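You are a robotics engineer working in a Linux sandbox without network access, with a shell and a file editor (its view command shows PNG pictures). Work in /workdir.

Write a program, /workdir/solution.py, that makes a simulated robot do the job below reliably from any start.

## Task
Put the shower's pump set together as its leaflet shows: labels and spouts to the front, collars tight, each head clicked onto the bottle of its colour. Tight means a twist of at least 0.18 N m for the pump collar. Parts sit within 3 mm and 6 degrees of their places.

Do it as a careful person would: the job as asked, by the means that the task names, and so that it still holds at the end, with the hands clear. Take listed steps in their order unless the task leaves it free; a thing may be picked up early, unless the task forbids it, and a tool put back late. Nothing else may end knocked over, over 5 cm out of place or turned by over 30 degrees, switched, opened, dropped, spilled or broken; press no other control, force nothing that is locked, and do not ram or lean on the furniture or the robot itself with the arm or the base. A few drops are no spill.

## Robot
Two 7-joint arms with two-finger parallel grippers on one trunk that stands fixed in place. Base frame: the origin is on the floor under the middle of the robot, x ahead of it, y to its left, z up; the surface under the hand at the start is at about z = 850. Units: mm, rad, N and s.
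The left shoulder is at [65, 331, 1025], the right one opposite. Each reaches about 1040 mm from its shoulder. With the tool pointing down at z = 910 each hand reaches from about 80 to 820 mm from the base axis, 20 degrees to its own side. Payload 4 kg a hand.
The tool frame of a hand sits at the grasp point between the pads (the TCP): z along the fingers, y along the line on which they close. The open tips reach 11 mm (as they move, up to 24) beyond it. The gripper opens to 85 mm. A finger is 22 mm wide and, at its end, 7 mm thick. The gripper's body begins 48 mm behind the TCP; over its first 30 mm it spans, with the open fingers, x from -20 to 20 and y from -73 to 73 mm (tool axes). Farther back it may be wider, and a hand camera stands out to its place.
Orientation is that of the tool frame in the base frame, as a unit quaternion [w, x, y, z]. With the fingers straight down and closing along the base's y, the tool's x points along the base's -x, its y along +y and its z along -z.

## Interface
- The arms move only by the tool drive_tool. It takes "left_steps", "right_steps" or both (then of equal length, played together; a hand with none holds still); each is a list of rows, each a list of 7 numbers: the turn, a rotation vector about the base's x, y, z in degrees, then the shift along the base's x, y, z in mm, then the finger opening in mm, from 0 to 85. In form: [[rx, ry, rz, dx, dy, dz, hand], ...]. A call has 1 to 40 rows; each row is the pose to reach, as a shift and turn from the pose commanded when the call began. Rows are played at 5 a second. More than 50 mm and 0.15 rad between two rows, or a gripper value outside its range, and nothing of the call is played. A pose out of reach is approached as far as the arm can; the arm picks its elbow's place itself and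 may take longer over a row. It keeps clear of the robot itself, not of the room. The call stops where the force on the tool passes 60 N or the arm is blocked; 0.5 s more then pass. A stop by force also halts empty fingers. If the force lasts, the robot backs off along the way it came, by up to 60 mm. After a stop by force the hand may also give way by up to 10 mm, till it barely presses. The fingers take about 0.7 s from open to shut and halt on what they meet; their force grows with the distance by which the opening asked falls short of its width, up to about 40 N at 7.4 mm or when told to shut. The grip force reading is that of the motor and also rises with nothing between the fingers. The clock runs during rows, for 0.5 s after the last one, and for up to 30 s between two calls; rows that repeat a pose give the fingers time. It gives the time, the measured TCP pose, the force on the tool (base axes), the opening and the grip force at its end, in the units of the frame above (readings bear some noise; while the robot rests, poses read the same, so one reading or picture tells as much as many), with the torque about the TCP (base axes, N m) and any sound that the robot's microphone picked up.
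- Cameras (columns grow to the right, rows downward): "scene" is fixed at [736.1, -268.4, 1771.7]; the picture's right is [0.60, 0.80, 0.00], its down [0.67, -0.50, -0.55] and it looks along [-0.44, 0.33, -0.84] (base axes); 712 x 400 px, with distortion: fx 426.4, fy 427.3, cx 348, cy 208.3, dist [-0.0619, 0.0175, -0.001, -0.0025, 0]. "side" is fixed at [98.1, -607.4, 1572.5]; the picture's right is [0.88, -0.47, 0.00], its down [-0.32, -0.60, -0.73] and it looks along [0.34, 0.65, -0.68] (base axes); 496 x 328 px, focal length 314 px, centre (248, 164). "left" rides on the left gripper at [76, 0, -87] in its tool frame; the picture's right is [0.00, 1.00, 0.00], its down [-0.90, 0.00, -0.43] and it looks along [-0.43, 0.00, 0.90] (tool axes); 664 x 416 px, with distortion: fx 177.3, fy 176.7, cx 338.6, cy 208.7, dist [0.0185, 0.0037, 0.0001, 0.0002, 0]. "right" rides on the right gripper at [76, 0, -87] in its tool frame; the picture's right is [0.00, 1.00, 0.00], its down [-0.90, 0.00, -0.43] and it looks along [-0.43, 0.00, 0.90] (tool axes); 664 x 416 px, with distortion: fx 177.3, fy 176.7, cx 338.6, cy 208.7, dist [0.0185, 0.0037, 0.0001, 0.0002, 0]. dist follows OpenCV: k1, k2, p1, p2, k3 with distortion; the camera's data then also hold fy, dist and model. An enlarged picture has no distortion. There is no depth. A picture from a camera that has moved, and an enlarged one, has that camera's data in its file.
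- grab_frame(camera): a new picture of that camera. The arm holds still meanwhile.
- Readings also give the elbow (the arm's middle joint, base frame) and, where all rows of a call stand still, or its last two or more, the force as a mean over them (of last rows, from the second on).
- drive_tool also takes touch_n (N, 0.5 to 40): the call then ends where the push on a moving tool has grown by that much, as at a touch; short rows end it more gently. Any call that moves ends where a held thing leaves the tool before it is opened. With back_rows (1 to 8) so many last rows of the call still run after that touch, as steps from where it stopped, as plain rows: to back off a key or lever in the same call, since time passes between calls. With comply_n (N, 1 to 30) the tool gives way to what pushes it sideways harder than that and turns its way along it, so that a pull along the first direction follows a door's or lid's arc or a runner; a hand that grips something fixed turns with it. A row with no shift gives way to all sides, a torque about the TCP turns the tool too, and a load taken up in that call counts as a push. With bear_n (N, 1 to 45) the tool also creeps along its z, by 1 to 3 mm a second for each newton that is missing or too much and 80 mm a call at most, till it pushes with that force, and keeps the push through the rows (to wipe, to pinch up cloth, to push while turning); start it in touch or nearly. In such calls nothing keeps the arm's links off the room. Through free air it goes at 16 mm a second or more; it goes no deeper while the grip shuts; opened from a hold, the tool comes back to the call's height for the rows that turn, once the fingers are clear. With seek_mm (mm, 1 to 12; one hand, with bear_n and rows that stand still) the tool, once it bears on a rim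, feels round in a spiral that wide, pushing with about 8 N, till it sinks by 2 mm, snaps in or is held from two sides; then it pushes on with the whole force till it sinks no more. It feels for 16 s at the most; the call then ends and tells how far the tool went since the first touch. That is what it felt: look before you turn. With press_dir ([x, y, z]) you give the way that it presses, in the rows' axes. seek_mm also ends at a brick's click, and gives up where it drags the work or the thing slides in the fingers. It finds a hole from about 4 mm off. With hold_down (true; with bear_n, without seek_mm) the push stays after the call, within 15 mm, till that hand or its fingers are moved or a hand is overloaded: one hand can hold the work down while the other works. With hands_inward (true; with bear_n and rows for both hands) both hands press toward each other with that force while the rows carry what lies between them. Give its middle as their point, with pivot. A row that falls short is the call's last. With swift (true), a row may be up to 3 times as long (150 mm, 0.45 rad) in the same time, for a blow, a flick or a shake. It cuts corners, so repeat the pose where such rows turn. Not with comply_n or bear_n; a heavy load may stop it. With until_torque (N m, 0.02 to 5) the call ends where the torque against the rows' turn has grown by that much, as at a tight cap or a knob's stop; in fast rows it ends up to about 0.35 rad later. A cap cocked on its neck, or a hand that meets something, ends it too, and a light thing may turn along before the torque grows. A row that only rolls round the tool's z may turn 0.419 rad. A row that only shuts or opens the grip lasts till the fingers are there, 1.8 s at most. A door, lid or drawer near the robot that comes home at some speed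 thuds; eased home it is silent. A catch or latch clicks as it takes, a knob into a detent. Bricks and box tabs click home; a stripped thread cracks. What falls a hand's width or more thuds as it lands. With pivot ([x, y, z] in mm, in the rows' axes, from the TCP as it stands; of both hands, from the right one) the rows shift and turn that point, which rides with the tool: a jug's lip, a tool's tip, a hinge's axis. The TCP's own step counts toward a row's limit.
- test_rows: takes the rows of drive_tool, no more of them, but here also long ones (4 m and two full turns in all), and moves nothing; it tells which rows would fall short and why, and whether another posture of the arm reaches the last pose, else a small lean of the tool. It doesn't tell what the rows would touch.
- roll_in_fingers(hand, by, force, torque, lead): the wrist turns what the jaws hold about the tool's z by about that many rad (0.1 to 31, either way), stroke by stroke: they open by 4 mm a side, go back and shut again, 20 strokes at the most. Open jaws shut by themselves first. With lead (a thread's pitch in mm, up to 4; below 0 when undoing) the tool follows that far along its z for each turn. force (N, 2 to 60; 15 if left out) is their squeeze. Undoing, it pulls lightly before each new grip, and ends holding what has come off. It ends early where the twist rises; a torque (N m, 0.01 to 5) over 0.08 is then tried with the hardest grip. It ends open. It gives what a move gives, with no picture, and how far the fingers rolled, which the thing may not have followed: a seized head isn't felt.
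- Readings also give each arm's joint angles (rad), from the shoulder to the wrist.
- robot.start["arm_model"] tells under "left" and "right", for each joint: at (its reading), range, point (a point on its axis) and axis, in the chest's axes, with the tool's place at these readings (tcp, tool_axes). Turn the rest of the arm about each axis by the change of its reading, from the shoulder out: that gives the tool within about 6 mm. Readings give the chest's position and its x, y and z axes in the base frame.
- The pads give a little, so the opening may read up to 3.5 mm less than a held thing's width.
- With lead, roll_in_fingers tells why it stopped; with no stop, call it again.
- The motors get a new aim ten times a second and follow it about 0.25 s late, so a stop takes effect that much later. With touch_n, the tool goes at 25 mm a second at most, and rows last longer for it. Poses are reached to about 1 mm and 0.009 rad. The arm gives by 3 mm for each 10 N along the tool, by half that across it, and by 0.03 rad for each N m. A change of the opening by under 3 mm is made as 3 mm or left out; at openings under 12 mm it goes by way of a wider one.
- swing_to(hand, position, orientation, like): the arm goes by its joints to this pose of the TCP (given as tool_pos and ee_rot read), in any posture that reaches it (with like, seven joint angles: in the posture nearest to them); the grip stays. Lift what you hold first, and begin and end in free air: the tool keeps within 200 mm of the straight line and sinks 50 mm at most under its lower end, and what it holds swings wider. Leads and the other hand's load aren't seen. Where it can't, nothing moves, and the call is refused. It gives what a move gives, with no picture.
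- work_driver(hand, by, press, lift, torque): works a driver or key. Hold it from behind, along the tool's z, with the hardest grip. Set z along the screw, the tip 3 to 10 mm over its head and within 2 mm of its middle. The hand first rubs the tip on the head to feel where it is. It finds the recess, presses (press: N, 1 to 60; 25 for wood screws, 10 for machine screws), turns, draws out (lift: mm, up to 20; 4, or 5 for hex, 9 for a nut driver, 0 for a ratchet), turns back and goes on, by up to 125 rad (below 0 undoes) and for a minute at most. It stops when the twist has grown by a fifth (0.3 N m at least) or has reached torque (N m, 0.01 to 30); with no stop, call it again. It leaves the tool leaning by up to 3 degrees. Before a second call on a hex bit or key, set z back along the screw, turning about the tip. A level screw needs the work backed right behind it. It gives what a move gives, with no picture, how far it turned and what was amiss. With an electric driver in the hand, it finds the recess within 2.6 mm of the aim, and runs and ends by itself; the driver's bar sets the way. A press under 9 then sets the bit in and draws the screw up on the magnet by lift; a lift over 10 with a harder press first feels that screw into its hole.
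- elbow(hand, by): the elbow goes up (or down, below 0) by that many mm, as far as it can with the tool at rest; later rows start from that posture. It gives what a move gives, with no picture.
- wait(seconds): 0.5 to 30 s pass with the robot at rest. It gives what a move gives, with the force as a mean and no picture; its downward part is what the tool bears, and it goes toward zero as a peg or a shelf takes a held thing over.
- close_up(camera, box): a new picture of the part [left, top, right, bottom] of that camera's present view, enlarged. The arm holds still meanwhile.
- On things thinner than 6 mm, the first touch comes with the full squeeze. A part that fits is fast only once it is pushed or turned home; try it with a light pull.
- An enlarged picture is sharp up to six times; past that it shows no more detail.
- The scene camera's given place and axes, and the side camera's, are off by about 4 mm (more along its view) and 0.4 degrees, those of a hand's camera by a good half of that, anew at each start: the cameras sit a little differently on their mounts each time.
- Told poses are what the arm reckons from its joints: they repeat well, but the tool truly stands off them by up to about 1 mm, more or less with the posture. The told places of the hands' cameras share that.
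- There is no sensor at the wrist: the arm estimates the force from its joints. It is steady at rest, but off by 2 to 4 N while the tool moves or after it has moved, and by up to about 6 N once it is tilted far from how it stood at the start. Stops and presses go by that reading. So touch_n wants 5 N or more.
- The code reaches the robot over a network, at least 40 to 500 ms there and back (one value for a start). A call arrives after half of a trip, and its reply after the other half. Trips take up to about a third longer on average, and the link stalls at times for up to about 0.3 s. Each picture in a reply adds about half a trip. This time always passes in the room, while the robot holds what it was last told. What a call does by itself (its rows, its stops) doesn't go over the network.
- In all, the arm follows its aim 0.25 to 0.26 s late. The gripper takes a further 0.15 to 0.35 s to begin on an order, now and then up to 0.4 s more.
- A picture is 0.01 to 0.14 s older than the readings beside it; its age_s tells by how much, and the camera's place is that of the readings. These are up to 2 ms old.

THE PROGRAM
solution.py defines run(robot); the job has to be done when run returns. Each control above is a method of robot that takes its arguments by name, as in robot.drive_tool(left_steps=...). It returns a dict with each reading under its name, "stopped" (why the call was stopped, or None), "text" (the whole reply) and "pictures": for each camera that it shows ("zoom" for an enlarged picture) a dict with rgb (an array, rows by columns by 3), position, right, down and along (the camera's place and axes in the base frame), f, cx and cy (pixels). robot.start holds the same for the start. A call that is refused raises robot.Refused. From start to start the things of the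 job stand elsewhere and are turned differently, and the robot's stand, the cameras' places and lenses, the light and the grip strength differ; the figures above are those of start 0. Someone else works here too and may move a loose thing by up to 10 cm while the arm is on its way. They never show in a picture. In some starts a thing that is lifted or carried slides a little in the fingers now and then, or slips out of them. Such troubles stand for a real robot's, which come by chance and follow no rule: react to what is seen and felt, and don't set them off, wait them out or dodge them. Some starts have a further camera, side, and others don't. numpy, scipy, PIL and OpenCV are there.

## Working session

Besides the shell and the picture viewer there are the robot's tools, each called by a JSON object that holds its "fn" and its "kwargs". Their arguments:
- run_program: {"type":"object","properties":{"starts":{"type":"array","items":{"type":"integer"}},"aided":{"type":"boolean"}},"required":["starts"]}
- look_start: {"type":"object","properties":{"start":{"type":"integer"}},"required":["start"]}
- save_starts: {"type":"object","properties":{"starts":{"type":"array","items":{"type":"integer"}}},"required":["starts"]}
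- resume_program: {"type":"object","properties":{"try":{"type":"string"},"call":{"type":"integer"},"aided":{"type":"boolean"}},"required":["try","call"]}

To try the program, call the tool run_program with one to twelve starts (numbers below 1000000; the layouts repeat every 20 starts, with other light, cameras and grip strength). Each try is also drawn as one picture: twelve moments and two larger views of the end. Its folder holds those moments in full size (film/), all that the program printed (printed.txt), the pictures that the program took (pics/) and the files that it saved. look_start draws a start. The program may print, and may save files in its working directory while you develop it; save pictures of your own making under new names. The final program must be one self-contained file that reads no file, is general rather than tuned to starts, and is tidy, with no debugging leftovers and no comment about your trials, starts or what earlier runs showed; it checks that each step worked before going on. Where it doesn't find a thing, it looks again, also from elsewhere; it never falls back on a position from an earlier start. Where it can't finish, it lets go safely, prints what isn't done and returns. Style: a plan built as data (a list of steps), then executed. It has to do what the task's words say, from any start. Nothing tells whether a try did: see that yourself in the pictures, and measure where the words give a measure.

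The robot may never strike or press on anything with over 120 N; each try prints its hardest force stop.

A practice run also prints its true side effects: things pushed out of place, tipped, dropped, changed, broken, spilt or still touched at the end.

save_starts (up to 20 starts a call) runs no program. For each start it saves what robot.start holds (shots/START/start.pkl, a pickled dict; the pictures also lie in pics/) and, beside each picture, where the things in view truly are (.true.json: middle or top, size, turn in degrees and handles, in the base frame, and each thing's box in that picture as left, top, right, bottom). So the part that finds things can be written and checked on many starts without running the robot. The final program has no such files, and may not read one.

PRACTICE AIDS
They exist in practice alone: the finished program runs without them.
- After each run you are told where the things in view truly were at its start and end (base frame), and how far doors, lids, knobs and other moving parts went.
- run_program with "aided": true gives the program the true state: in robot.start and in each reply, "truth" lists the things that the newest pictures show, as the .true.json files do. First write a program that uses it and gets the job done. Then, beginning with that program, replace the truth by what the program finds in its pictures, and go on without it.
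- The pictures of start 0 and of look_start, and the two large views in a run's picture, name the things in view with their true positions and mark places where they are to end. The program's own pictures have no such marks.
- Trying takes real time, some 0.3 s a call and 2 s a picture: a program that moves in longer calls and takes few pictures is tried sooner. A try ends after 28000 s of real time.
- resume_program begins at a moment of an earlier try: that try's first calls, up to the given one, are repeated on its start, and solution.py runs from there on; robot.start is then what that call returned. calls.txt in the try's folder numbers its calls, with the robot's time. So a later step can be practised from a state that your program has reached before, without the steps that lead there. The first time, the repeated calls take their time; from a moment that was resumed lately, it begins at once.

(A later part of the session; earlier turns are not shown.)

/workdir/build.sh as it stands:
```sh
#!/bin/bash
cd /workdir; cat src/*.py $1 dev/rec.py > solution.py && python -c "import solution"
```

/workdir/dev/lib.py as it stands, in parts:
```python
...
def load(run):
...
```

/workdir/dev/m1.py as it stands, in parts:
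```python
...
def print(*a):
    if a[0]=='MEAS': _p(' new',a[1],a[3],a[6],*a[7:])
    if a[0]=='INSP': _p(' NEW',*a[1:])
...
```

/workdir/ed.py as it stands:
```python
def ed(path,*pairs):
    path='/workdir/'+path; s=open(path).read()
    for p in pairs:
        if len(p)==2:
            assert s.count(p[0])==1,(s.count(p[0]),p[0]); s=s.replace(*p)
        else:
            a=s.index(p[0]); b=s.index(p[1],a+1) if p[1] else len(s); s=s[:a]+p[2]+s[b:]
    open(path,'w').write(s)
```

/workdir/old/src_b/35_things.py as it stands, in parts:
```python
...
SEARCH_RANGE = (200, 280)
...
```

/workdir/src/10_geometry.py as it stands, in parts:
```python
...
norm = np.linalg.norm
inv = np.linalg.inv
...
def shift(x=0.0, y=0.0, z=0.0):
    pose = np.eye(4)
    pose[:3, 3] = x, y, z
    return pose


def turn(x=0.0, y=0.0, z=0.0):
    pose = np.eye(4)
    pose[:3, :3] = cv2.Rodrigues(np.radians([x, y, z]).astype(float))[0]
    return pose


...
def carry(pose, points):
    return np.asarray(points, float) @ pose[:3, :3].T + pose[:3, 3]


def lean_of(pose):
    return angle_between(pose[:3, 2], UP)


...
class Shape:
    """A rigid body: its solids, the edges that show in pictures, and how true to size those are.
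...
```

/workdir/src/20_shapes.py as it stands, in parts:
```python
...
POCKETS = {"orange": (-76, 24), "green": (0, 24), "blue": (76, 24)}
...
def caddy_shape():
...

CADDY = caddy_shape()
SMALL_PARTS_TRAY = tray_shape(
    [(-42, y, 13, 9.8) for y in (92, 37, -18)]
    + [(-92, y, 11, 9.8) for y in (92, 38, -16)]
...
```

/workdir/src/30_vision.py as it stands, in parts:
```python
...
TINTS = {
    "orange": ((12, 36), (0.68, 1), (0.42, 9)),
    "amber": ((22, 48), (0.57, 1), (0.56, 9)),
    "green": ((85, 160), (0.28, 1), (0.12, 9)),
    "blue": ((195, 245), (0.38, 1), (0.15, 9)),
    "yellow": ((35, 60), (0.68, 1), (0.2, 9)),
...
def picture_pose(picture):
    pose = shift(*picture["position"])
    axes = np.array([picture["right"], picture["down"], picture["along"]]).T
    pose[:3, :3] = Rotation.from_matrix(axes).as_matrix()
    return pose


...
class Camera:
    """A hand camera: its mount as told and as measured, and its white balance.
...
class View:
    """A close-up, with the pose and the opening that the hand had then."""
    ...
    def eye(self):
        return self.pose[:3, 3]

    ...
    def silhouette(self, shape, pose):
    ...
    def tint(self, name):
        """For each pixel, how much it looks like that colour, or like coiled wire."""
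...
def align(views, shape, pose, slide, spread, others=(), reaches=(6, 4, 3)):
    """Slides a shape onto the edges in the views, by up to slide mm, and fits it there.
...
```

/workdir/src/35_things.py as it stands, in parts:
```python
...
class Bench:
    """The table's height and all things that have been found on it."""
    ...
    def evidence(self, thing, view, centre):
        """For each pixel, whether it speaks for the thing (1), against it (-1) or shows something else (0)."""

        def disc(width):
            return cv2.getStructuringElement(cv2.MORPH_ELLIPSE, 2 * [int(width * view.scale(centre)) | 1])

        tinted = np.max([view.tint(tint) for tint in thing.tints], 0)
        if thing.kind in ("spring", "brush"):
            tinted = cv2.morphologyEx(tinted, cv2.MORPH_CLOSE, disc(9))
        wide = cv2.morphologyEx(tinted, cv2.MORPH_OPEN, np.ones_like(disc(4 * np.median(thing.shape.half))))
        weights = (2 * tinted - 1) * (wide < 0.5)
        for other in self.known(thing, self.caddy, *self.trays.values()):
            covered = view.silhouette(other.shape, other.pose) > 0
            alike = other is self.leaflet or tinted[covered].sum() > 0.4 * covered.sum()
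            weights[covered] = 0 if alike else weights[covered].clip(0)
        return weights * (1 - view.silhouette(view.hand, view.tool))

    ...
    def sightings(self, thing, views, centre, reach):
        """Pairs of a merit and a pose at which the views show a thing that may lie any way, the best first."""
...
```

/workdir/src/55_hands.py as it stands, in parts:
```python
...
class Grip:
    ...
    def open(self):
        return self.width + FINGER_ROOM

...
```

```bash
cd /workdir; cat src/60_fitter.py src/70_plan.py
```

```text
# ---------------------------------------------------------------------------
# Fitting the parts, and checking the work.
# ---------------------------------------------------------------------------

THREAD_LEAD = 3.0
TIGHTENING_TORQUE = 0.3
AIMS = ((0, 0), (0, 0), (0.8, 0), (-0.8, 0), (0, 0.8), (0, -0.8))


class BaseMissing(Trouble):
    """What a part goes into does not show where it was."""


class Fitter:
    """Carries out the steps of the plan, and checks each of them."""

    def __init__(self, scout):
        self.scout, self.bench, self.hands = scout, scout.bench, Hands(scout)
        self.chosen, self.seated, self.stiff = {}, [], set()

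    def part_of(self, joint):
        if joint not in self.chosen:
            free = [part for part in self.bench.parts if part.name == joint.part and part not in self.chosen.values()]
            self.chosen[joint] = min(free, key=lambda part: part.pose is None)
        return self.chosen[joint]

    def base_of(self, joint):
        return self.chosen[joint.base] if joint.base else self.bench.caddy

    def goal(self, joint, height=0.0):
        """The part's pose at a height over its seat: upright, facing front, in line with the mouth."""
        base = self.base_of(joint)
        x, y, _ = carry(base.pose, (*joint.seat[:2], base.height))
        return shift(x, y, self.bench.table + joint.level + height) @ turn(z=heading(self.bench.caddy.pose[:, 0]))

    def offset(self, joint):
        """How the part lies off its seat, as last seen."""
        return inv(self.goal(joint)) @ self.part_of(joint).pose

    def working_arm(self, point):
        return min(self.scout.arms.values(), key=lambda arm: norm(arm.aim[:3, 3] - point))

    def both_views(self, point, width):
        """Close-ups by the working hand and by the watching one."""
        arm = self.working_arm(point)
        own, watch = arm.look(point, width), self.scout.other(arm).look(point, width)
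        watch.tool = shift(*-watch.camera.skew) @ watch.tool
        return own, watch

    def measure(self, joint):
        """Fits the held part and its base to the pictures of both hands."""
        load, base, bench = self.hands.load, self.base_of(joint), self.bench
        part, pinch = load.part, UP * load.grip.height
        top, low = carry(load.pose, UP * part.height), self.goal(joint)[:3, 3]
        low[2] = base.pose[2, 3] + base.height - 10
        own, watch = self.both_views((top + low) / 2, top[2] - low[2] + 2 * part.shape.half[1] + 40)
        tool, hand = own.tool, [(own.hand, own.tool)]

        def outlines(thing, pose, others):
            return [Outline(own, thing.shape, pose, others), Outline(watch, thing.shape, pose, others + hand)]

        checkpoint(load.arm.robot, self, joint, name="me")  # DEV
        if part.kind == "bottle":
            load.note_turn(own)
        held, place = tool @ load.hold, base.pose
        of_part = outlines(part, held, bench.bodies())
        of_base = outlines(base, place, [*bench.bodies(base), (part.shape, held)])
        swings = [tool @ nudged(load.hold, (0, 0, 0, 0, pitch, 0), pinch) for pitch in around(15, 1)]
        slid = best_trial(of_part, swings, grid(around(7, 0.7), [0], around(7, 0.7)) @ tool[:3, :3].T, 0.6)
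        print("slide?", round(support(of_part, held), 2), round(support(of_part, slid), 2))  # DEV
        if support(of_part, slid) > support(of_part, held) + 0.15:
            held = slid
        place = best_trial(of_base, [place], grid(around(4, 0.5), around(4, 0.5), [0]), 0.6)
        skews = grid(around(3.7, 0.4), around(3.7, 0.4), [0]) @ watch.pose[:3, :3].T - watch.camera.skew
        votes = [each.agreement(pose, skews, 0.5) for each, pose in ((of_part[1], held), (of_base[1], place))]
        skew = skews[np.argmax(sum(votes) - norm(skews, axis=1))]

        def poses(change):
            return tool @ nudged(inv(tool) @ held, change[:6], pinch), nudged(place, change[6:12], UP * base.height)

        def seen_at(change):
            eyes = inv(own.pose), inv(watch.pose) @ shift(*(skew + change[12:]))
            return [eye @ pose for pose in poses(change) for eye in eyes]

        in_hand = np.array([2, 0.5, 2, 0.5, 3, 2 * (part.kind == "head")]) * (0.15 if part.kind == "spring" else 1)
        change = fit(of_part + of_base, seen_at, (*in_hand, 1.5, 1.5, 0.5, 0.3, 0.3, 0 if base.round else 1, 1, 1, 1))
        shares = [support([each], each.view.pose @ seen) for each, seen in zip(of_part + of_base, seen_at(change))]
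        held, place = poses(change)
        d = inv(tool) @ held  # DEV
        print("MEAS", part.name, "hold", carry(d, pinch) - carry(load.hold, pinch), turn_vector(d @ inv(load.hold)), "base", (place - base.pose)[:3, 3], "off", watch.camera.skew + skew + change[12:], np.array(shares))  # DEV
        dbg2(f"meas {part.name}", zip(of_part + of_base, seen_at(change)))  # DEV
        if not load.is_held() or max(shares[:2]) < part.least_support:
            raise Trouble(f"the {part.name} does not show in the hand")
        load.hold = inv(tool) @ held
        if max(shares[2:]) < 0.5:
            raise BaseMissing(f"the {base.name} does not show where it was")
        base.pose = shift(z=(base.pose - place)[2, 3]) @ place
        if min(shares[2:]) > 0.6:
            watch.camera.skew = watch.camera.skew + skew + change[12:]

    def inspect(self, joint, height=0.0):
        """Finds the part near that height over its seat, in the pictures of both hands."""
        part, pose = self.part_of(joint), self.goal(joint, height)
        views = self.both_views(carry(pose, UP * (part.height - 15)), max(100, 5 * part.shape.half[1]))
        others = [*self.bench.bodies(part), (views[0].hand, views[0].tool)]
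        outlines, aside = outlines_of(views, part.shape, pose, others), around(4, 0.5)
        pose = best_trial(outlines, [pose], grid(aside, aside, span(-6, 14, 0.5)), 0.6)
        if not part.round:
            pose = best_trial(outlines, [pose @ turn(z=yaw) for yaw in around(30, 1)], np.zeros((1, 3)), 0.6)
        pose, share = align(views, part.shape, pose, 1, (1, 1, 1, 1, 1, 0 if part.round else 2), others)
        print("INSP", part.name, fmt(inv(self.goal(joint, height)) @ pose), round(share, 2))  # DEV
        dbg(f"insp {part.name}", [(view, part.shape, pose, others) for view in views])  # DEV
        if share < 0.45:
            raise Trouble(f"the {part.name} does not show in its place")
        part.pose = pose

    def inspect_bore(self, joint):
        """Looks down the barrel: its far wall only brightens upward, unless a spring's coils stand before it."""
        mouth = self.goal(joint, joint.mouth)[:3, 3]
        arm = self.working_arm(mouth)
        off = ((arm.aim @ arm.camera.mount)[:3, 3] - mouth)[:2]
        arm.move(arm.eased(shift(*(22 * unit(off) - off)) @ arm.aim))
        view = arm.look(mouth, 60)
        sides = [shift(*mouth) @ turn(z=heading(mouth - view.eye) + angle) for angle in range(-69, 70, 2)]
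        wall = np.array([carry(side, grid([6.5], [0], span(-36, -4, 0.5))) for side in sides])
        sectors = np.mean(np.split(sample(view.rgb.mean(2), view.project(wall)) + 10, 7), 1)
        dips = (sectors / np.maximum.accumulate(sectors, 1)).min(1)
        print("BORE", round(np.sort(dips)[1], 2))  # DEV
        if np.sum(dips < 0.82) < 2:
            raise Trouble("the spring does not show in its barrel")
        self.part_of(joint).pose = self.goal(joint)

    def look_in_seat(self, joint):
        if joint.part == "spring":
            self.inspect_bore(joint)
        else:
            self.inspect(joint, joint.rest)

    def is_in(self, joint):
        """Whether the part, as last seen, stands upright and has entered its base."""
        part = self.part_of(joint)
        if part.pose is None:
            return False
        off = self.offset(joint)
        upright = lean_of(off) < 5 and (part.round or abs(heading(off[:, 0])) < 45)
        return upright and norm(off[:2, 3]) < 5 and off[2, 3] < joint.entry

    def lower(self, joint):
        """Brings the held part over its seat and lowers it.

        A part that lands on the rim is lifted, measured anew and then aimed a little aside. One
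        that has entered is never lifted, since it might take its base along, but pushed on.
        """
        load = self.hands.load
        arm, part = load.arm, load.part
        _, spin = self.hands.placing(arm, part, inv(load.hold), self.goal(joint, joint.release))

        def pose(height):
            return self.goal(joint, height) @ turn(z=spin)

        high = self.bench.top() + HEADROOM
        over = high - pose(0)[2, 3]
        load.bring(pose(over), high)
        self.scout.take_turn(arm)
        self.measure(joint)
        if norm((pose(over) - load.pose)[:3, 3]) > 3:
            load.bring(pose(over), high)
        for aside in AIMS:
            arm.approach(pose(joint.mouth + 5) @ inv(load.hold))
            self.measure(joint)
            start = shift(*aside) @ pose(joint.mouth + 2) @ inv(load.hold)
            start = arm.home_in(start, load.hold[:3, 3]) @ start
            end = shift(z=joint.release - joint.mouth - 2) @ start
            if part.kind == "bottle" and load.setbacks:
                load.lead_in(start)
            for _ in range(2):
                arm.feel(end, 6)
                short = (arm.pose - end)[2, 3]
                print("DOWN", part.name, (load.pose - self.goal(joint, joint.release))[:3, 3])  # DEV
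                if short < 1.5:
                    return
            if not load.is_held():
                raise Trouble(f"the {part.name} slipped out of the fingers")
            if joint.release + short < joint.entry:
                if part.kind != "collar":
                    arm.feel(shift(z=-10) @ end, 20)
                    print("PUSH", part.name, (load.pose - self.goal(joint, joint.release))[:3, 3])  # DEV
                    arm.play([arm.pose])
                    self.stiff.add(joint)
                return
        raise Trouble(f"the {part.name} did not go in")

    def fetch(self, joint):
        """Gets the part into a hand that holds it by its top.

        A bottle that lay is first stood up again, so that its label can be looked for.
        """
        part, hands, goal = self.part_of(joint), self.hands, self.goal(joint, joint.release)
        if not hands.load:
            hands.take(part, goal)
        if not hands.load.by_top:
            hands.pass_over(goal)
        if part.kind == "bottle" and lean_of(hands.load.origin) >= MOST_LEAN:
            hands.put_back()
            raise Trouble(f"the {part.name} had to be stood up")

    def locate(self, joint):
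        """Looks for a lost part; one that was lost over its seat may have ended in it."""
        part = self.part_of(joint)
        if part.last_seen is not None and norm(part.last_seen[:2] - self.goal(joint)[:2, 3]) < 25:
            with contextlib.suppress(Trouble):
                self.look_in_seat(joint)
        if part.pose is None:
            self.scout.search(part)

    def insert(self, joint):
        """Puts the part into its base, or onto it."""
        part = self.part_of(joint)
        if part.pose is None and not self.hands.load:
            self.locate(joint)
        if not self.is_in(joint):
            self.fetch(joint)
            for arm in self.scout.arms.values():
                arm.heard = ""
            try:
                self.lower(joint)
            except BaseMissing:
                self.hands.put_back()
                self.scout.follow_caddy(self.seated)
                raise
            self.hands.let_go()
            self.look_in_seat(joint)
        if not self.is_in(joint):
            raise Trouble(f"the {part.name} has not gone in straight")
        self.seated.append(part)

    def stand_over(self, point, opening, azimuths=(0,)):
        """Brings a hand upright with its tips round the point."""
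        place = point + UP * tip_of(opening)
        near = self.working_arm(place)
        for arm in (near, self.scout.other(near), near):
            pose = min((tool_pose(place, azimuth) for azimuth in azimuths), key=lambda pose: abs(arm.wrist_turn(pose)))
            if arm.reaches(shift(z=20) @ pose):
                break
        self.scout.take_turn(arm)
        arm.travel(pose, self.bench.top() + 2 * HEADROOM, opening)
        return arm

    def has_snapped(self):
        return any("snap" in arm.heard for arm in self.scout.arms.values())

    def press(self, joint):
        """Presses a part home with the shut finger tips, and looks at it."""
        arm = self.stand_over(self.goal(joint, joint.mouth + self.part_of(joint).height)[:3, 3], 0)
        arm.feel(shift(z=-joint.mouth - 40) @ arm.aim, 40)
        if not self.has_snapped():
            arm.bear_down()
        arm.step(30 * UP, 5)
        arm.climb(self.bench.top() + 2 * HEADROOM)
        arm.set_grip(42)
        self.inspect(joint)

    def settle(self, joint):
        """Makes sure that the part is down; one that went in stiffly or stands proud is pressed."""
        if joint in self.stiff or abs(self.offset(joint)[2, 3]) > 1.8:
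            self.press(joint)
        if abs(self.offset(joint)[2, 3]) > 2.5:
            raise Trouble(f"the {joint.part} is not down in its place")

    def tighten(self, joint):
        """Screws the collar down until it turns no further under a twist well over the one asked for."""
        collar = self.part_of(joint)
        arm, tight = self.stand_over(carry(collar.pose, UP * collar.height) + UP * (0.5 - collar.height), 48), False
        for by in (24.0, 3.0, 3.0, 3.0):
            reply = arm.call("roll_in_fingers", hand=arm.side, by=by, lead=THREAD_LEAD, torque=TIGHTENING_TORQUE)
            tight = "torque asked" in str(reply["stopped"]) and reply["fingers rolled"] < 0.2
            if tight:
                break
        arm.aim, arm.grip = arm.pose, min(85.0, arm.opening)
        arm.climb(arm.aim[2, 3] + LIFT)
        self.inspect(joint)
        if not tight or self.offset(joint)[2, 3] > 1.8:
            raise Trouble("the collar is not tight yet")

    def straighten(self, joint):
        """Turns the spout to the front if it is off, while the head is still loose on its stem."""
        head, grip, yaw = self.part_of(joint), TOP_GRIPS["head"], heading(self.offset(joint)[:, 0])
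        if abs(yaw) > 2.5:
            spout = heading(head.pose[:, 1])
            arm = self.stand_over(carry(head.pose, UP * (grip.height - grip.depth)), grip.open, (spout, spout + 180))
            arm.set_grip(grip.width - grip.squeeze)
            arm.play(arm.way_to(arm.aim @ turn(z=yaw), 5))
            arm.set_grip(grip.open)
            arm.step(LIFT * UP, 8)
            self.inspect(joint)
        if abs(heading(self.offset(joint)[:, 0])) > 4:
            raise Trouble(f"the spout of the {head.name} does not point to the front")

    def click(self, joint):
        """Presses the head until it is heard to snap on."""
        self.press(joint)
        off = self.offset(joint)
        if not self.has_snapped() or abs(off[2, 3]) > 2.5:
            raise Trouble(f"the {joint.part} has not clicked on")
        if abs(heading(off[:, 0])) > 6:
            raise Trouble(f"the {joint.part} has turned away from the front")


# ---------------------------------------------------------------------------
# The plan.
# ---------------------------------------------------------------------------


@dataclass(frozen=True, eq=False)
class Joint:
    """Where a part sits on the part of another joint, or in the caddy.

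    The seat is where its foot ends. The others are heights over the seat: where it first meets its
    base, where it has surely entered, where it is let go, and where it rests until it is made fast.
    """

    part: str
    base: "Joint"
    seat: tuple
    mouth: float
    entry: float
    release: float
    rest: float = 0.0

    @property
    def level(self):
        return self.seat[2] + (self.base.level if self.base else 0.0)

    @property
    def root(self):
        return self.base.root if self.base else self

    def __str__(self):
        return f"the {self.part} of the {self.root.part}" if self.base else f"the {self.part}"


@dataclass(frozen=True)
class Step:
    action: str
    joint: Joint

    def __str__(self):
        return f"{self.action} {self.joint}"


def make_plan():
    """The leaflet's steps, in its order."""
    bottles = [Joint(f"{colour} bottle", None, (*pocket, 18), 24, 14, 0.5) for colour, pocket in POCKETS.items()]
    barrels = [Joint("barrel", bottle, (0, 0, 6), 46, 32, 9.5) for bottle in bottles]
    springs = [Joint("spring", barrel, (0, 0, 72), 38, 33, 29) for barrel in barrels]
    pistons = [Joint("piston", barrel, (0, 0, 94), 16, 13.5, 0.5) for barrel in barrels]
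    collars = [Joint("collar", barrel, (0, 0, 96), 42, 12, 8.3, 8) for barrel in barrels]
    heads = [Joint(f"{colour} head", collar, (0, 0, 33), 9, 7, 1.2, 1.2) for colour, collar in zip(POCKETS, collars)]
    brush = Joint("brush", None, (*BRUSH_SOCKET, 18), 26, 16, 0.7)
    funnel = Joint("funnel", None, (*FUNNEL_SOCKET, 18), 22, 12, 0.7)
    stages = [
        (bottles + barrels, ("insert", "settle")),
        (springs, ("insert",)),
        (pistons, ("insert", "settle")),
        (collars, ("insert", "tighten")),
        (heads, ("insert", "straighten", "click")),
        ([brush, funnel], ("insert", "settle")),
    ]
    return [Step(action, joint) for joints, actions in stages for joint in joints for action in actions]


def carry_out(fitter, step):
    print("STEP", step, now())  # DEV
    try:
        getattr(fitter, step.action)(step.joint)
    except Trouble:
        fitter.hands.withdraw()
        raise


def run(robot):
    readings = dict(robot.start)
    scout = Scout({side: Arm(robot, side, readings) for side in ("left", "right")}, Bench())
    fitter, plan = Fitter(scout), make_plan()
    try:
        scout, fitter, plan = restore(robot, scout, fitter, plan) or (scout.survey(), (scout, fitter, plan))[1]  # DEV: scout.survey()
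        while plan:
            checkpoint(robot, scout, fitter, plan)  # DEV
            devretry(fitter, plan, plan[0], [functools.partial(carry_out, fitter, plan[0])] * 7)  # DEV: retry(plan[0], [functools.partial(carry_out, fitter, plan[0])] * 12)
            plan.pop(0)
    except Trouble as trouble:
        print(f"{trouble}. Not done: {'; '.join(map(str, plan))}.")
    try:
        fitter.hands.put_back()
        for arm in scout.arms.values():
            scout.take_turn(arm)
    except Trouble as trouble:
        print(f"The hands could not be taken clear: {trouble}")
```

```bash
cd /workdir; cat dev/trial.py; cat dev/trials.json | head -30; cat dev/tr.py; cat dev/sab.py; cat dev/f2.py; ls runs/041_start128 | head -20; du -sh runs; df -h /workdir | tail -1
```

```text
# dev: drop trials
_QUIET = True
_mk = make_plan
def make_plan():
    plan = _mk(); J = {str(s.joint): s.joint for s in plan}; out = []
    spec = __import__('json').load(open('/workdir/dev/trials.json'))
    for s in plan:
        n = spec.get(str(s.joint), 0)
        if s.action == 'insert': out += [Step('trial', s.joint)] * n + [Step('tidy', s.joint)] * (n > 0 and not str(s.joint).startswith(('the barrel', 'the green bottle', 'the blue bottle')))
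        if s.joint.part.split()[-1] in ('bottle', 'barrel'): out.append(s)
    return out
_RNG = []
def _truth(robot, part, point):
    for e in robot.log[::-1]:
        if e[2].get('truth'):
            T = e[2]['truth']; T = T['things'] if isinstance(T, dict) else T
            T = [t for t in T if part.kind in t['name'].split()[-1] and 'centre' in t]
            return min(T, key=lambda t: norm(np.array(t['centre']) - point), default=None)
def _trial(self, joint):
    part, hands, robot = self.part_of(joint), self.hands, self.scout.arms['left'].robot
    if not _RNG: _RNG.append(np.random.default_rng(int(robot.start['pictures']['left']['rgb'].sum())))
    if len(robot.log) > 1350 or getattr(part, 'dropped', 0) and len(robot.log) - part.dropped > 200 and not hands.load or getattr(part, 'nf', 0): raise Trouble('FORCED END')
    if part.pose is None and not hands.load:
        try: self.scout.search(part)
        except Trouble as t:
            part.nf = 'not found' in str(t); raise
    self.fetch(joint); load = hands.load; arm = load.arm; high = self.bench.top() + HEADROOM + 30 * (part.kind in ('collar', 'head', 'brush', 'funnel'))
    _, spin = hands.placing(arm, part, inv(load.hold), self.goal(joint, joint.release))
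    goal = self.goal(joint) @ turn(z=spin); goal[2, 3] = high
    if getattr(part, 'dropped', 0):
        load.bring(goal, high); mid = carry(load.pose, part.shape.middle); arm.look(mid, 200); t = _truth(robot, part, mid)
        print('RESULT', part.name, 'calls', len(robot.log) - part.dropped, t and (np.array(t['centre']) - mid, t['tilt'])); part.dropped = 0
        return
    frac = _RNG[0].uniform(0.1, 0.92); way = goal[:3, 3] - part.home[:3, 3]; way[2] = 0
    at = shift(*(-(1 - frac) * way)) @ goal
    self.scout.take_turn(arm, at[:3, 3] - 70 * unit(way), at[:3, 3] + 40 * unit(way)); load.bring(shift(*(-70 * unit(way))) @ at, high)
    rows = [[0, 0, 0, *(35 * k * unit(way)), arm.grip if k < 2 else load.grip.width + 8] for k in (1, 2, 3, 3, 3)]
    arm.call('drive_tool', **{f'{arm.side}_steps': np.array(rows, float).tolist()}); arm.aim = arm.pose; arm.set_grip(load.grip.open)
    part.dropped = len(robot.log); print('DROP', part.name, round(frac, 2), fmt(load.pose))
    raise Trouble('FORCED DROP')
def _tidy(self, joint):
    load = self.hands.load; pose = load and self.hands.resting_pose(load); self.hands.put_back()
    if load and load.by_top: load.part.pose = load.part.home = pose
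Fitter.base_of = lambda s, j: s.bench.caddy if not j.base else s.base_of(j.base) if s.chosen.get(j.base) not in s.seated else s.chosen[j.base]
Fitter.trial, Fitter.tidy = _trial, _tidy
_exam = Scout.examine
def _examine(self, part, place):
    _exam(self, part, place); t = _truth(self.arms['left'].robot, part, place)
    print('TRUTH', t and (np.array(t['centre']), t['tilt']), 'err', t and part.pose is not None and (part.middle - t['centre'], round(lean_of(part.pose))))
Scout.examine = _examine
{"the blue bottle":1,"the barrel of the blue bottle":1,"the spring of the green bottle":3,"the piston of the green bottle":2,"the collar of the green bottle":2,"the green head of the green bottle":2,"the brush":1,"the funnel":1}
import sys,glob,re
AB={'cannot be passed':'shift','pushed clear':'sweep','not found':'NF','met something':'met','stood up':'stood','no longer':'gone','get hold':'nohold','cannot get at':'hopeless','left the tool':'slip','lost what':'slip','fell short':'short','was stopped':'STOP'}
for d in sorted(glob.glob(f'/workdir/runs/{sys.argv[1]}*')):
    s=d[-3:]; n=0
    for l in open(d+'/out.txt'):
        if m:=re.match(r'   # (\d+)',l): n=m[1]
        elif l.startswith('DROP'): s+=f"\n  {n} {re.match(r'DROP (.*?) [01]',l)[1].split()[-1]}:"
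        elif l.startswith('RESULT'): s+=' OK'+(lambda t:'' if not t.isdigit() or int(t)<10 else f'(tilt {t})')(l.strip(')\n').split()[-1])
        elif l.startswith('Could not yet'):
            if 'FORCED' not in l: s+=' '+next((v for k,v in AB.items() if k in l),l.split(':')[1].strip())+'@'+n
        elif l.startswith('Could not'): s+=' FAIL'
        elif 'Error' in l or l.startswith('The hands') or 'Not done' in l: s+=' !'+l[:60].strip()
    print(re.sub(r'(: OK)\n ',r'\1;',s))

# dev: forced drops
import json as _js
_DROPS = _js.load(open('/workdir/dev/drops.json'))
_take = Hands.take
def _sab_take(self, part, goal):
    _take(self, part, goal)
    load = self.load
    if not (load.by_top and _DROPS.get(part.name)) or (getattr(part, 'dropped', 0) and lean_of(part.home) > 99): return
    frac, lean, high = _DROPS[part.name].pop(0); arm = load.arm
    xy = part.home[:2, 3] * (1 - frac) + goal[:2, 3] * frac
    for l in range(lean, 0, -10):
        pose = tool_pose((max(xy[0], self.bench.caddy.pose[0, 3] - 40), xy[1], self.bench.table + high), -90 * arm.sign, (-arm.sign * l, 0, 0))
        if arm.reaches(pose) and arm.reaches(shift(z=60) @ pose): break
    arm.climb(self.bench.top() + HEADROOM, load.hold[:3, 3])
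    arm.travel(pose, arm.aim[2, 3])
    arm.set_grip(load.grip.open + 15)
    raise Trouble(f"FORCED DROP lean {l}")
Hands.take = _sab_take
_bore = Fitter.inspect_bore
def _sab_bore(self, joint):
    _bore(self, joint)
    if _DROPS.pop('bore', 0):
        for j in [j for j in self.chosen if j.part == 'barrel' and j is not joint.base]:
            k = Joint('spring', j, joint.seat, joint.mouth, joint.release); self.chosen[k] = new_spring()
            with contextlib.suppress(Trouble): _bore(self, k)
            del self.chosen[k]
Fitter.inspect_bore = _sab_bore
_fetch = Fitter.fetch
def _sab_fetch(self, joint):
    _fetch(self, joint)
    if _DROPS.get('caddy') == str(joint):
        del _DROPS['caddy']
        for t in [self.bench.caddy, *self.seated]: t.pose = shift(25, -30) @ t.pose
Fitter.fetch = _sab_fetch
_lower, _goal = Fitter.lower, Fitter.goal
def _sab_lower(self, joint):
    yaw = _DROPS.get('yaw', {}).get(joint.part, 0)
    Fitter.goal = lambda s, j, h=0.0: _goal(s, j, h) @ turn(z=yaw)
    try: _lower(self, joint)
    finally: Fitter.goal = _goal
Fitter.lower = _sab_lower
from ex import *
import lib
lib.print=lambda *a:0
for a in sys.argv[1:]:
    a,_,at=a.partition('@'); sc,part,centre,views=exam(a); t=time.time(); S=sc.bench.sightings(part,views,centre,SEARCH_RANGE); out=[]
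    for m,p in S:
        c=carry(p,part.shape.middle)
        if all(norm(c-o[1])>20 for o in out): out.append((m,c,lean_of(p)))
    T=np.array(eval(at or '0,0,0'))
    print(a,part.kind,f'{time.time()-t:.0f}s',*[f"{'*'*int(norm(c-T)<20)}{m:.2f}@{c[0]:.0f},{c[1]:.0f},{c[2]:.0f}/{l:.0f}" for k,(m,c,l) in enumerate(out) if k<3 or norm(c-T)<20],flush=True)
calls.txt
cp0055.pkl
cp0105.pkl
cp0127.pkl
cp0187.pkl
cp0203.pkl
cp0226.pkl
cp0248.pkl
cp0401.pkl
cp0498.pkl
cp0588.pkl
cp0639.pkl
cp0644.pkl
cp0705.pkl
cp0804.pkl
cp0809.pkl
cp0866.pkl
cp0916.pkl
cp0922.pkl
cp0967.pkl
2.7G	runs
/dev/vda        252G  4.2G   77G   6% /
```

```bash
cd /workdir; sed -n '/^class Block/,$p' src/10_geometry.py; cat dev/ex.py; cat dev/lib.py | head -30; cat final.py
```

```text
class Block:
    """A solid box between two corners, with its edges rounded by a radius."""

    def __init__(self, low, high, radius=0.0):
        self.middle = (np.array(low, float) + high) / 2
        self.half = abs(np.array(high, float) - low) / 2
        self.radius = radius

    def distance(self, points):
        q = abs(points - self.middle) - self.half + self.radius
        return norm(np.maximum(q, 0), axis=-1) + np.minimum(q.max(-1), 0) - self.radius

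    def outline(self):
        if not self.radius:
            return []
        corners = self.middle + grid((-1, 1), (-1, 1), (-1, 1)) * (self.half - self.radius)
        pairs = [(a, b) for a, b in itertools.combinations(corners, 2) if np.sum(a != b) == 1]
        return [flanks(a, b, self.radius, self.radius, max(1.0, norm(a - b) / 60)) for a, b in pairs]

    def surface(self):
        step = max(4.0, np.median(self.half) / 2.2)
        points = grid(*(span(-h, h, min(step, 2 * h)) for h in self.half))
        return self.middle + points[(abs(points) > self.half - 1e-6).any(1)]


class Placed:
    """A solid at a pose within its body."""

    def __init__(self, solid, pose):
        self.solid, self.pose = solid, pose

    def distance(self, points):
        return self.solid.distance(carry(inv(self.pose), points))

    def surface(self):
        return carry(self.pose, self.solid.surface())


class Shape:
    """A rigid body: its solids, the edges that show in pictures, and how true to size those are.

    Hints are pairs of a vote and an edge that is too vague to fit, or that must not show.
    """

    def __init__(self, solids, edges=(), outlined=True, tolerance=0.3, hints=()):
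        self.solids, self.tolerance = solids, tolerance
        edges = [*edges, *(edge for solid in solids if outlined for edge in solid.outline())]
        voted = [*((1.0, edge) for edge in edges), *hints]
        self.edges = np.vstack([edge for _, edge in voted])
        self.votes = np.concatenate([np.full(len(edge), vote) for vote, edge in voted])
        self.skin = self.surface()
        self.middle = (self.skin.min(0) + self.skin.max(0)) / 2
        self.half = self.skin.max(0) - self.middle
        self.reach = norm(self.skin - self.middle, axis=1).max()

    def surface(self):
        points = np.vstack([solid.surface() for solid in self.solids])
        return points[self.distance(points) > -0.1]

    def corners(self):
        """For each solid, the points that span it."""
        return [points[ConvexHull(points).vertices] for points in (solid.surface() for solid in self.solids)]

    def distance(self, points):
        return np.min([solid.distance(points) for solid in self.solids], 0)

    def gap(self, pose, points, limit):
        """The distance of each point from the body at that pose, up to a limit."""
        local = carry(inv(pose), points)
        near = np.all(abs(local - self.middle) < self.half + limit, -1)
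        gaps = np.full(near.shape, float(limit))
        if near.any():
            gaps[near] = np.minimum(self.distance(local[near]), limit)
        return gaps

    def footprint(self, pose):
        """Seen from above at that pose: points within the body, and points just round it."""
        skin = carry(pose, self.skin)
        axes = [span(low - 8, high + 8, max(2.5, self.reach / 12)) for low, high in zip(skin.min(0), skin.max(0))]
        columns = grid(*axes).reshape(-1, len(axes[2]), 3)
        gaps = self.gap(pose, columns, 9)
        points, gaps = columns[np.arange(len(gaps)), gaps.argmin(1)], gaps.min(1)
        return points[gaps < 0], points[(gaps > 2) & (gaps < 7)]

    def hides(self, pose, points, eye, margin=-0.12):
        """Which points the body hides from the eye."""
        rays = unit(eye - points)
        to_middle = carry(pose, self.middle) - points
        nearest = np.sum(to_middle * rays, 1)
        tested = (norm(to_middle - rays * nearest[:, None], axis=1) < self.reach + 1) & (nearest > -self.reach)
        steps = np.arange(0, 2 * self.reach, min(2.5, max(1.0, self.reach / 30)))
        along = np.maximum(nearest[tested] - self.reach, 0.6)[:, None] + steps
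        along = np.minimum(along, norm(eye - points[tested], axis=1)[:, None] - 25)
        marched = points[tested, None] + rays[tested, None] * along[..., None]
        tested[tested] = (self.gap(pose, marched, 3.0) < margin).any(1)
        return tested

    def contour(self, pose, eye):
        """Points and tangents of all edges as seen from the eye, and which of them exist."""
        points, tangents = carry(pose, self.edges[:, :3]), self.edges[:, 3:6] @ pose[:3, :3].T
        radius, slope = self.edges[:, 6:7], self.edges[:, 7:8]
        along = np.sum((eye - points) * tangents, 1, keepdims=True)
        across = eye - points - along * tangents
        cosine = (abs(radius) + slope * along) / (norm(across, axis=1, keepdims=True) + 1e-9)
        sine = np.sign(radius) * np.sqrt(np.maximum(1 - cosine**2, 0))
        outward = cosine * unit(across) + sine * np.cross(tangents, unit(across))
        return points + abs(radius) * outward, tangents + slope * outward, abs(cosine[:, 0]) < 0.97


from lib import *
import functools
@functools.lru_cache(2)
def LR(run): return loadrun(run)[0]
def exam(a):
    run,n=a.split(':'); n=int(n); run='/workdir/runs/'+run.replace('_','_start'); V=LR(run)
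    f=[f for f in sorted(glob.glob(run+'/[se][ex]*.pkl'),key=lambda f:f[-8:]) if int(f[-8:-4])>=n][0]; n=int(f[-8:-4])
    sc,part,place,*k=U_(open(f,'rb')).load(); return sc,part,place,[V[c] for c in V if c<=n][-(k[0] if k else 6):]
def crop(v,im,P,mm,s=200):
    c=v.project(np.array(P,float)); kk=s/mm/v.scale(P); return cv2.warpAffine(im,np.array([[kk,0,s/2-kk*c[0]],[0,kk,s/2-kk*c[1]]]),(s,s),flags=cv2.INTER_CUBIC)
def sheet(rows,f='/workdir/v/a.png'):
    rows=[np.hstack([x if x.ndim==3 else np.dstack([x]*3) for x in r]) for r in rows]; W=max(r.shape[1] for r in rows)
    Image.fromarray(np.vstack([np.pad(r,((0,0),(0,W-r.shape[1]),(0,0))) for r in rows])).save(f)
if __name__=='__main__':
    rows=[]
    for a in sys.argv[1:]:
        a,_,at=a.partition('@'); sc,part,place,views=exam(a); P=np.array(eval(at),float) if at else place
        views=[v for v in views if v.frames(v.project(P))][:4]; mm=3*part.shape.reach+10
        rows.append([crop(v,np.uint8(255*(v.rgb/255)**.7),P,mm,170) for v in views]+[crop(v,np.uint8(127+127*sc.bench.evidence(part,v,place)),P,mm,170) for v in views])
    sheet(rows)
import sys,glob,pickle,json,time,os
sys.path.insert(0,'/workdir')
from PIL import Image
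from mont import mont
exec(compile(''.join(open(f).read() for f in sorted(glob.glob('/workdir/src/*.py'))),'ALL','exec'))
np.set_printoptions(precision=2,suppress=True,linewidth=200)
def load(run):
    log=pickle.load(open(run+'/log.pkl','rb')); files=sorted(glob.glob(run+'/pics/*zoom.png'),key=lambda f:int(os.path.basename(f).split('_')[0])); R=dict(log[0][2]); cams={}
    def pose(h):
        p=shift(*R[h+'_tool_pos']); p[:3,:3]=Rotation.from_quat(np.roll(R[h+'_ee_rot'],-1)).as_matrix(); return p
    for h in('left','right'): cams[h]=Camera(inv(pose(h))@picture_pose(R['pictures'][h]))
    V=[];truth=R.get('truth')
    for i,e in enumerate(log[1:],1):
        n,a,r=e[:3]; R.update(r)
        if n=='close_up':
            p=dict(r['pictures']['zoom']); p['rgb']=cv2.imdecode(p['png'],1) if 'png' in p else np.array(Image.open(files[len(V)]).convert('RGB')); h=a['camera']
            if h not in cams: V.append(None); continue
            t=picture_pose(p)@inv(cams[h].told); t[:3,3]=R[h+'_tool_pos']; v=View(p,cams[h],t,R[h+'_opening']); v.side=h; v.call=i; v.opening=R[h+'_opening']; v.truth=r.get('truth'); V.append(v)
    return V,cams,truth
def draw(v,items,size=330,crop=True,pad=15):
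    """items: list of (shape,pose[,others])"""
    U=[v.project(carry(it[1],Outline(v,*it).points)) for it in items]; uv=np.vstack(U)
    if not len(uv): return Image.new('RGB',(size,size))
    if crop:
        lo,hi=uv.min(0)-pad,uv.max(0)+pad; c=(lo+hi)/2; k=size/max(hi-lo); M=np.array([[k,0,size/2-k*c[0]],[0,k,size/2-k*c[1]]]); im=cv2.warpAffine(v.rgb,M,(size,size),flags=cv2.INTER_CUBIC)
    else: k=1; M=np.eye(3)[:2]; im=v.rgb.copy()
    for u,col in zip(U,itertools.cycle([(0,255,255),(255,0,255),(255,255,0)])):
        for p in u*k+M[:,2]: im[int(round(p[1])),int(round(p[0]))]=col
    return Image.fromarray(im)
SURVEYS=sorted(glob.glob('/workdir/runs/00[78]_*'))
import glob, re, subprocess, sys
parts = []
for f in sorted(glob.glob('/workdir/src/*.py')):
    out = []
    for l in open(f).read().strip('\n').split('\n'):
        m = re.match(r'(\s*).*  # DEV: (.*)$', l)
        if m: out.append(m[1] + m[2])
        elif not l.endswith('# DEV'): out.append(l)
    parts.append('\n'.join(out))
text = '\n\n\n'.join(parts) + '\n'
open(sys.argv[1] if len(sys.argv) > 1 else '/workdir/solution.py', 'w').write(text)
for n, l in enumerate(text.split('\n'), 1):
    if len(l) > 120 or 'DEV' in l: print(n, len(l), l)
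print(text.count('\n'), 'lines')
```

```bash
cd /workdir; cp -r src old/src_l_copy 2>/dev/null; python - <<'E'
from ed import ed
ed('src/30_vision.py',('''    "green": ((85''','''    "shaded amber": ((18, 45), (0.72, 1), (0.25, 9)),
    "green": ((85'''))
ed('src/20_shapes.py',('''CADDY = caddy_shape()
''','''CADDY = caddy_shape()
CADDY_WOOD = Shape(CADDY.solids[1:])
'''))
ed('src/35_things.py',('''        if thing.kind in ("spring", "brush"):
            tinted = cv2''','''        if "amber" in thing.tints:
            tinted = np.maximum(tinted, view.tint("shaded amber") * (1 - view.silhouette(CADDY_WOOD, self.caddy.pose)))
        if thing.kind in ("spring", "brush"):
            tinted = cv2'''))
ed('dev/trial.py',("in ('bottle', 'barrel'): out.append(s)","in ('bottle',): out.append(s)"),("uniform(0.1, 0.92)","uniform(0.45, 0.95)"))
E
cat > dev/am2.py <<'E'
from lib import *
import lib
P='/workdir/runs/047_start235/pics/'
g=cv2.imread(P+'630_zoom.png')[...,::-1]; grey=np.median(g[100:250,200:450].reshape(-1,3),0)
told=np.eye(4); told[:3,3]=(76,0,-87); told[:3,:3]=Rotation.from_matrix(np.array([[0,1,0],[-.9,0,-.43],[-.43,0,.9]]).T).as_matrix()
cam=Camera(told); cam.gains=np.float32(120/grey)
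def view(n):
    p=json.load(open(P+f'{n}_zoom.json')); p['rgb']=np.array(Image.open(P+f'{n}_zoom.png').convert('RGB'))
    return View(p,cam,picture_pose(p)@inv(told),85)
b=Bench(); b.caddy.pose=shift(379,65,850)@turn(z=71)
V=[view(n) for n in (637,638,641,642,645,646)]
pose,sh=align(V,CADDY,b.caddy.pose,10,(3,3,3,0,0,2)); print(pose[:3,3],sh); b.caddy.pose=pose; b.table=pose[2,3]
for p in b.parts:
    if p.kind=='bottle': p.pose=pose@shift(*POCKETS[p.name.split()[0]],18)
head=[p for p in b.parts if p.name=='orange head'][0]
for ns in ((613,614,618,619,622,623),(625,626,629,630,633,634),(637,638,641,642,645,646),(650,651,654,655,658,659)):
    V=[view(n) for n in ns]
    for mode in (0,1):
        TINTS['shaded amber']=((18,45),(0.72 if mode else 2,1 if mode else 3),(0.25,9))
        S=b.sightings(head,V,np.array([340,0,850.]),SEARCH_RANGE); out=[]
        for m,p in S:
            c=carry(p,head.shape.middle)
            if all(norm(c-o[1])>20 for o in out): out.append((m,c,lean_of(p)))
        print(ns[0],mode,*[f"{m:.2f}@{c[0]:.0f},{c[1]:.0f},{c[2]:.0f}/{l:.0f}" for m,c,l in out[:3]],flush=True)
E
cd dev; time python am2.py
```

```text
[379.84  66.21 851.51] 0.6015723654901066
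613 0 0.71@279,-52,862/90 0.64@299,2,879/0 0.39@301,3,903/5
613 1 0.98@278,-52,860/90 0.47@259,-60,862/90 0.40@284,-72,862/90
625 0 0.38@280,-53,861/180 -0.06@290,-47,879/0
625 1 0.74@280,-53,862/90 -0.26@300,-69,862/90
637 0 0.40@335,19,979/90 0.32@278,-55,861/0
637 1 1.12@278,-53,860/90 0.43@259,-60,864/87 0.42@268,-80,862/90
650 0 0.44@350,4,978/3 0.40@335,23,978/92 0.38@281,-54,861/0
650 1 1.00@278,-52,860/91 0.64@265,-76,862/90 0.04@295,-22,879/0
real	1m56.278s
user	1m57.434s
sys	0m0.331s
```

```bash
cd /workdir; echo '{"the collar of the green bottle":3,"the orange head of the orange bottle":4}' > dev/trials.json; ./build.sh dev/trial.py
```

```text
(no output)
```

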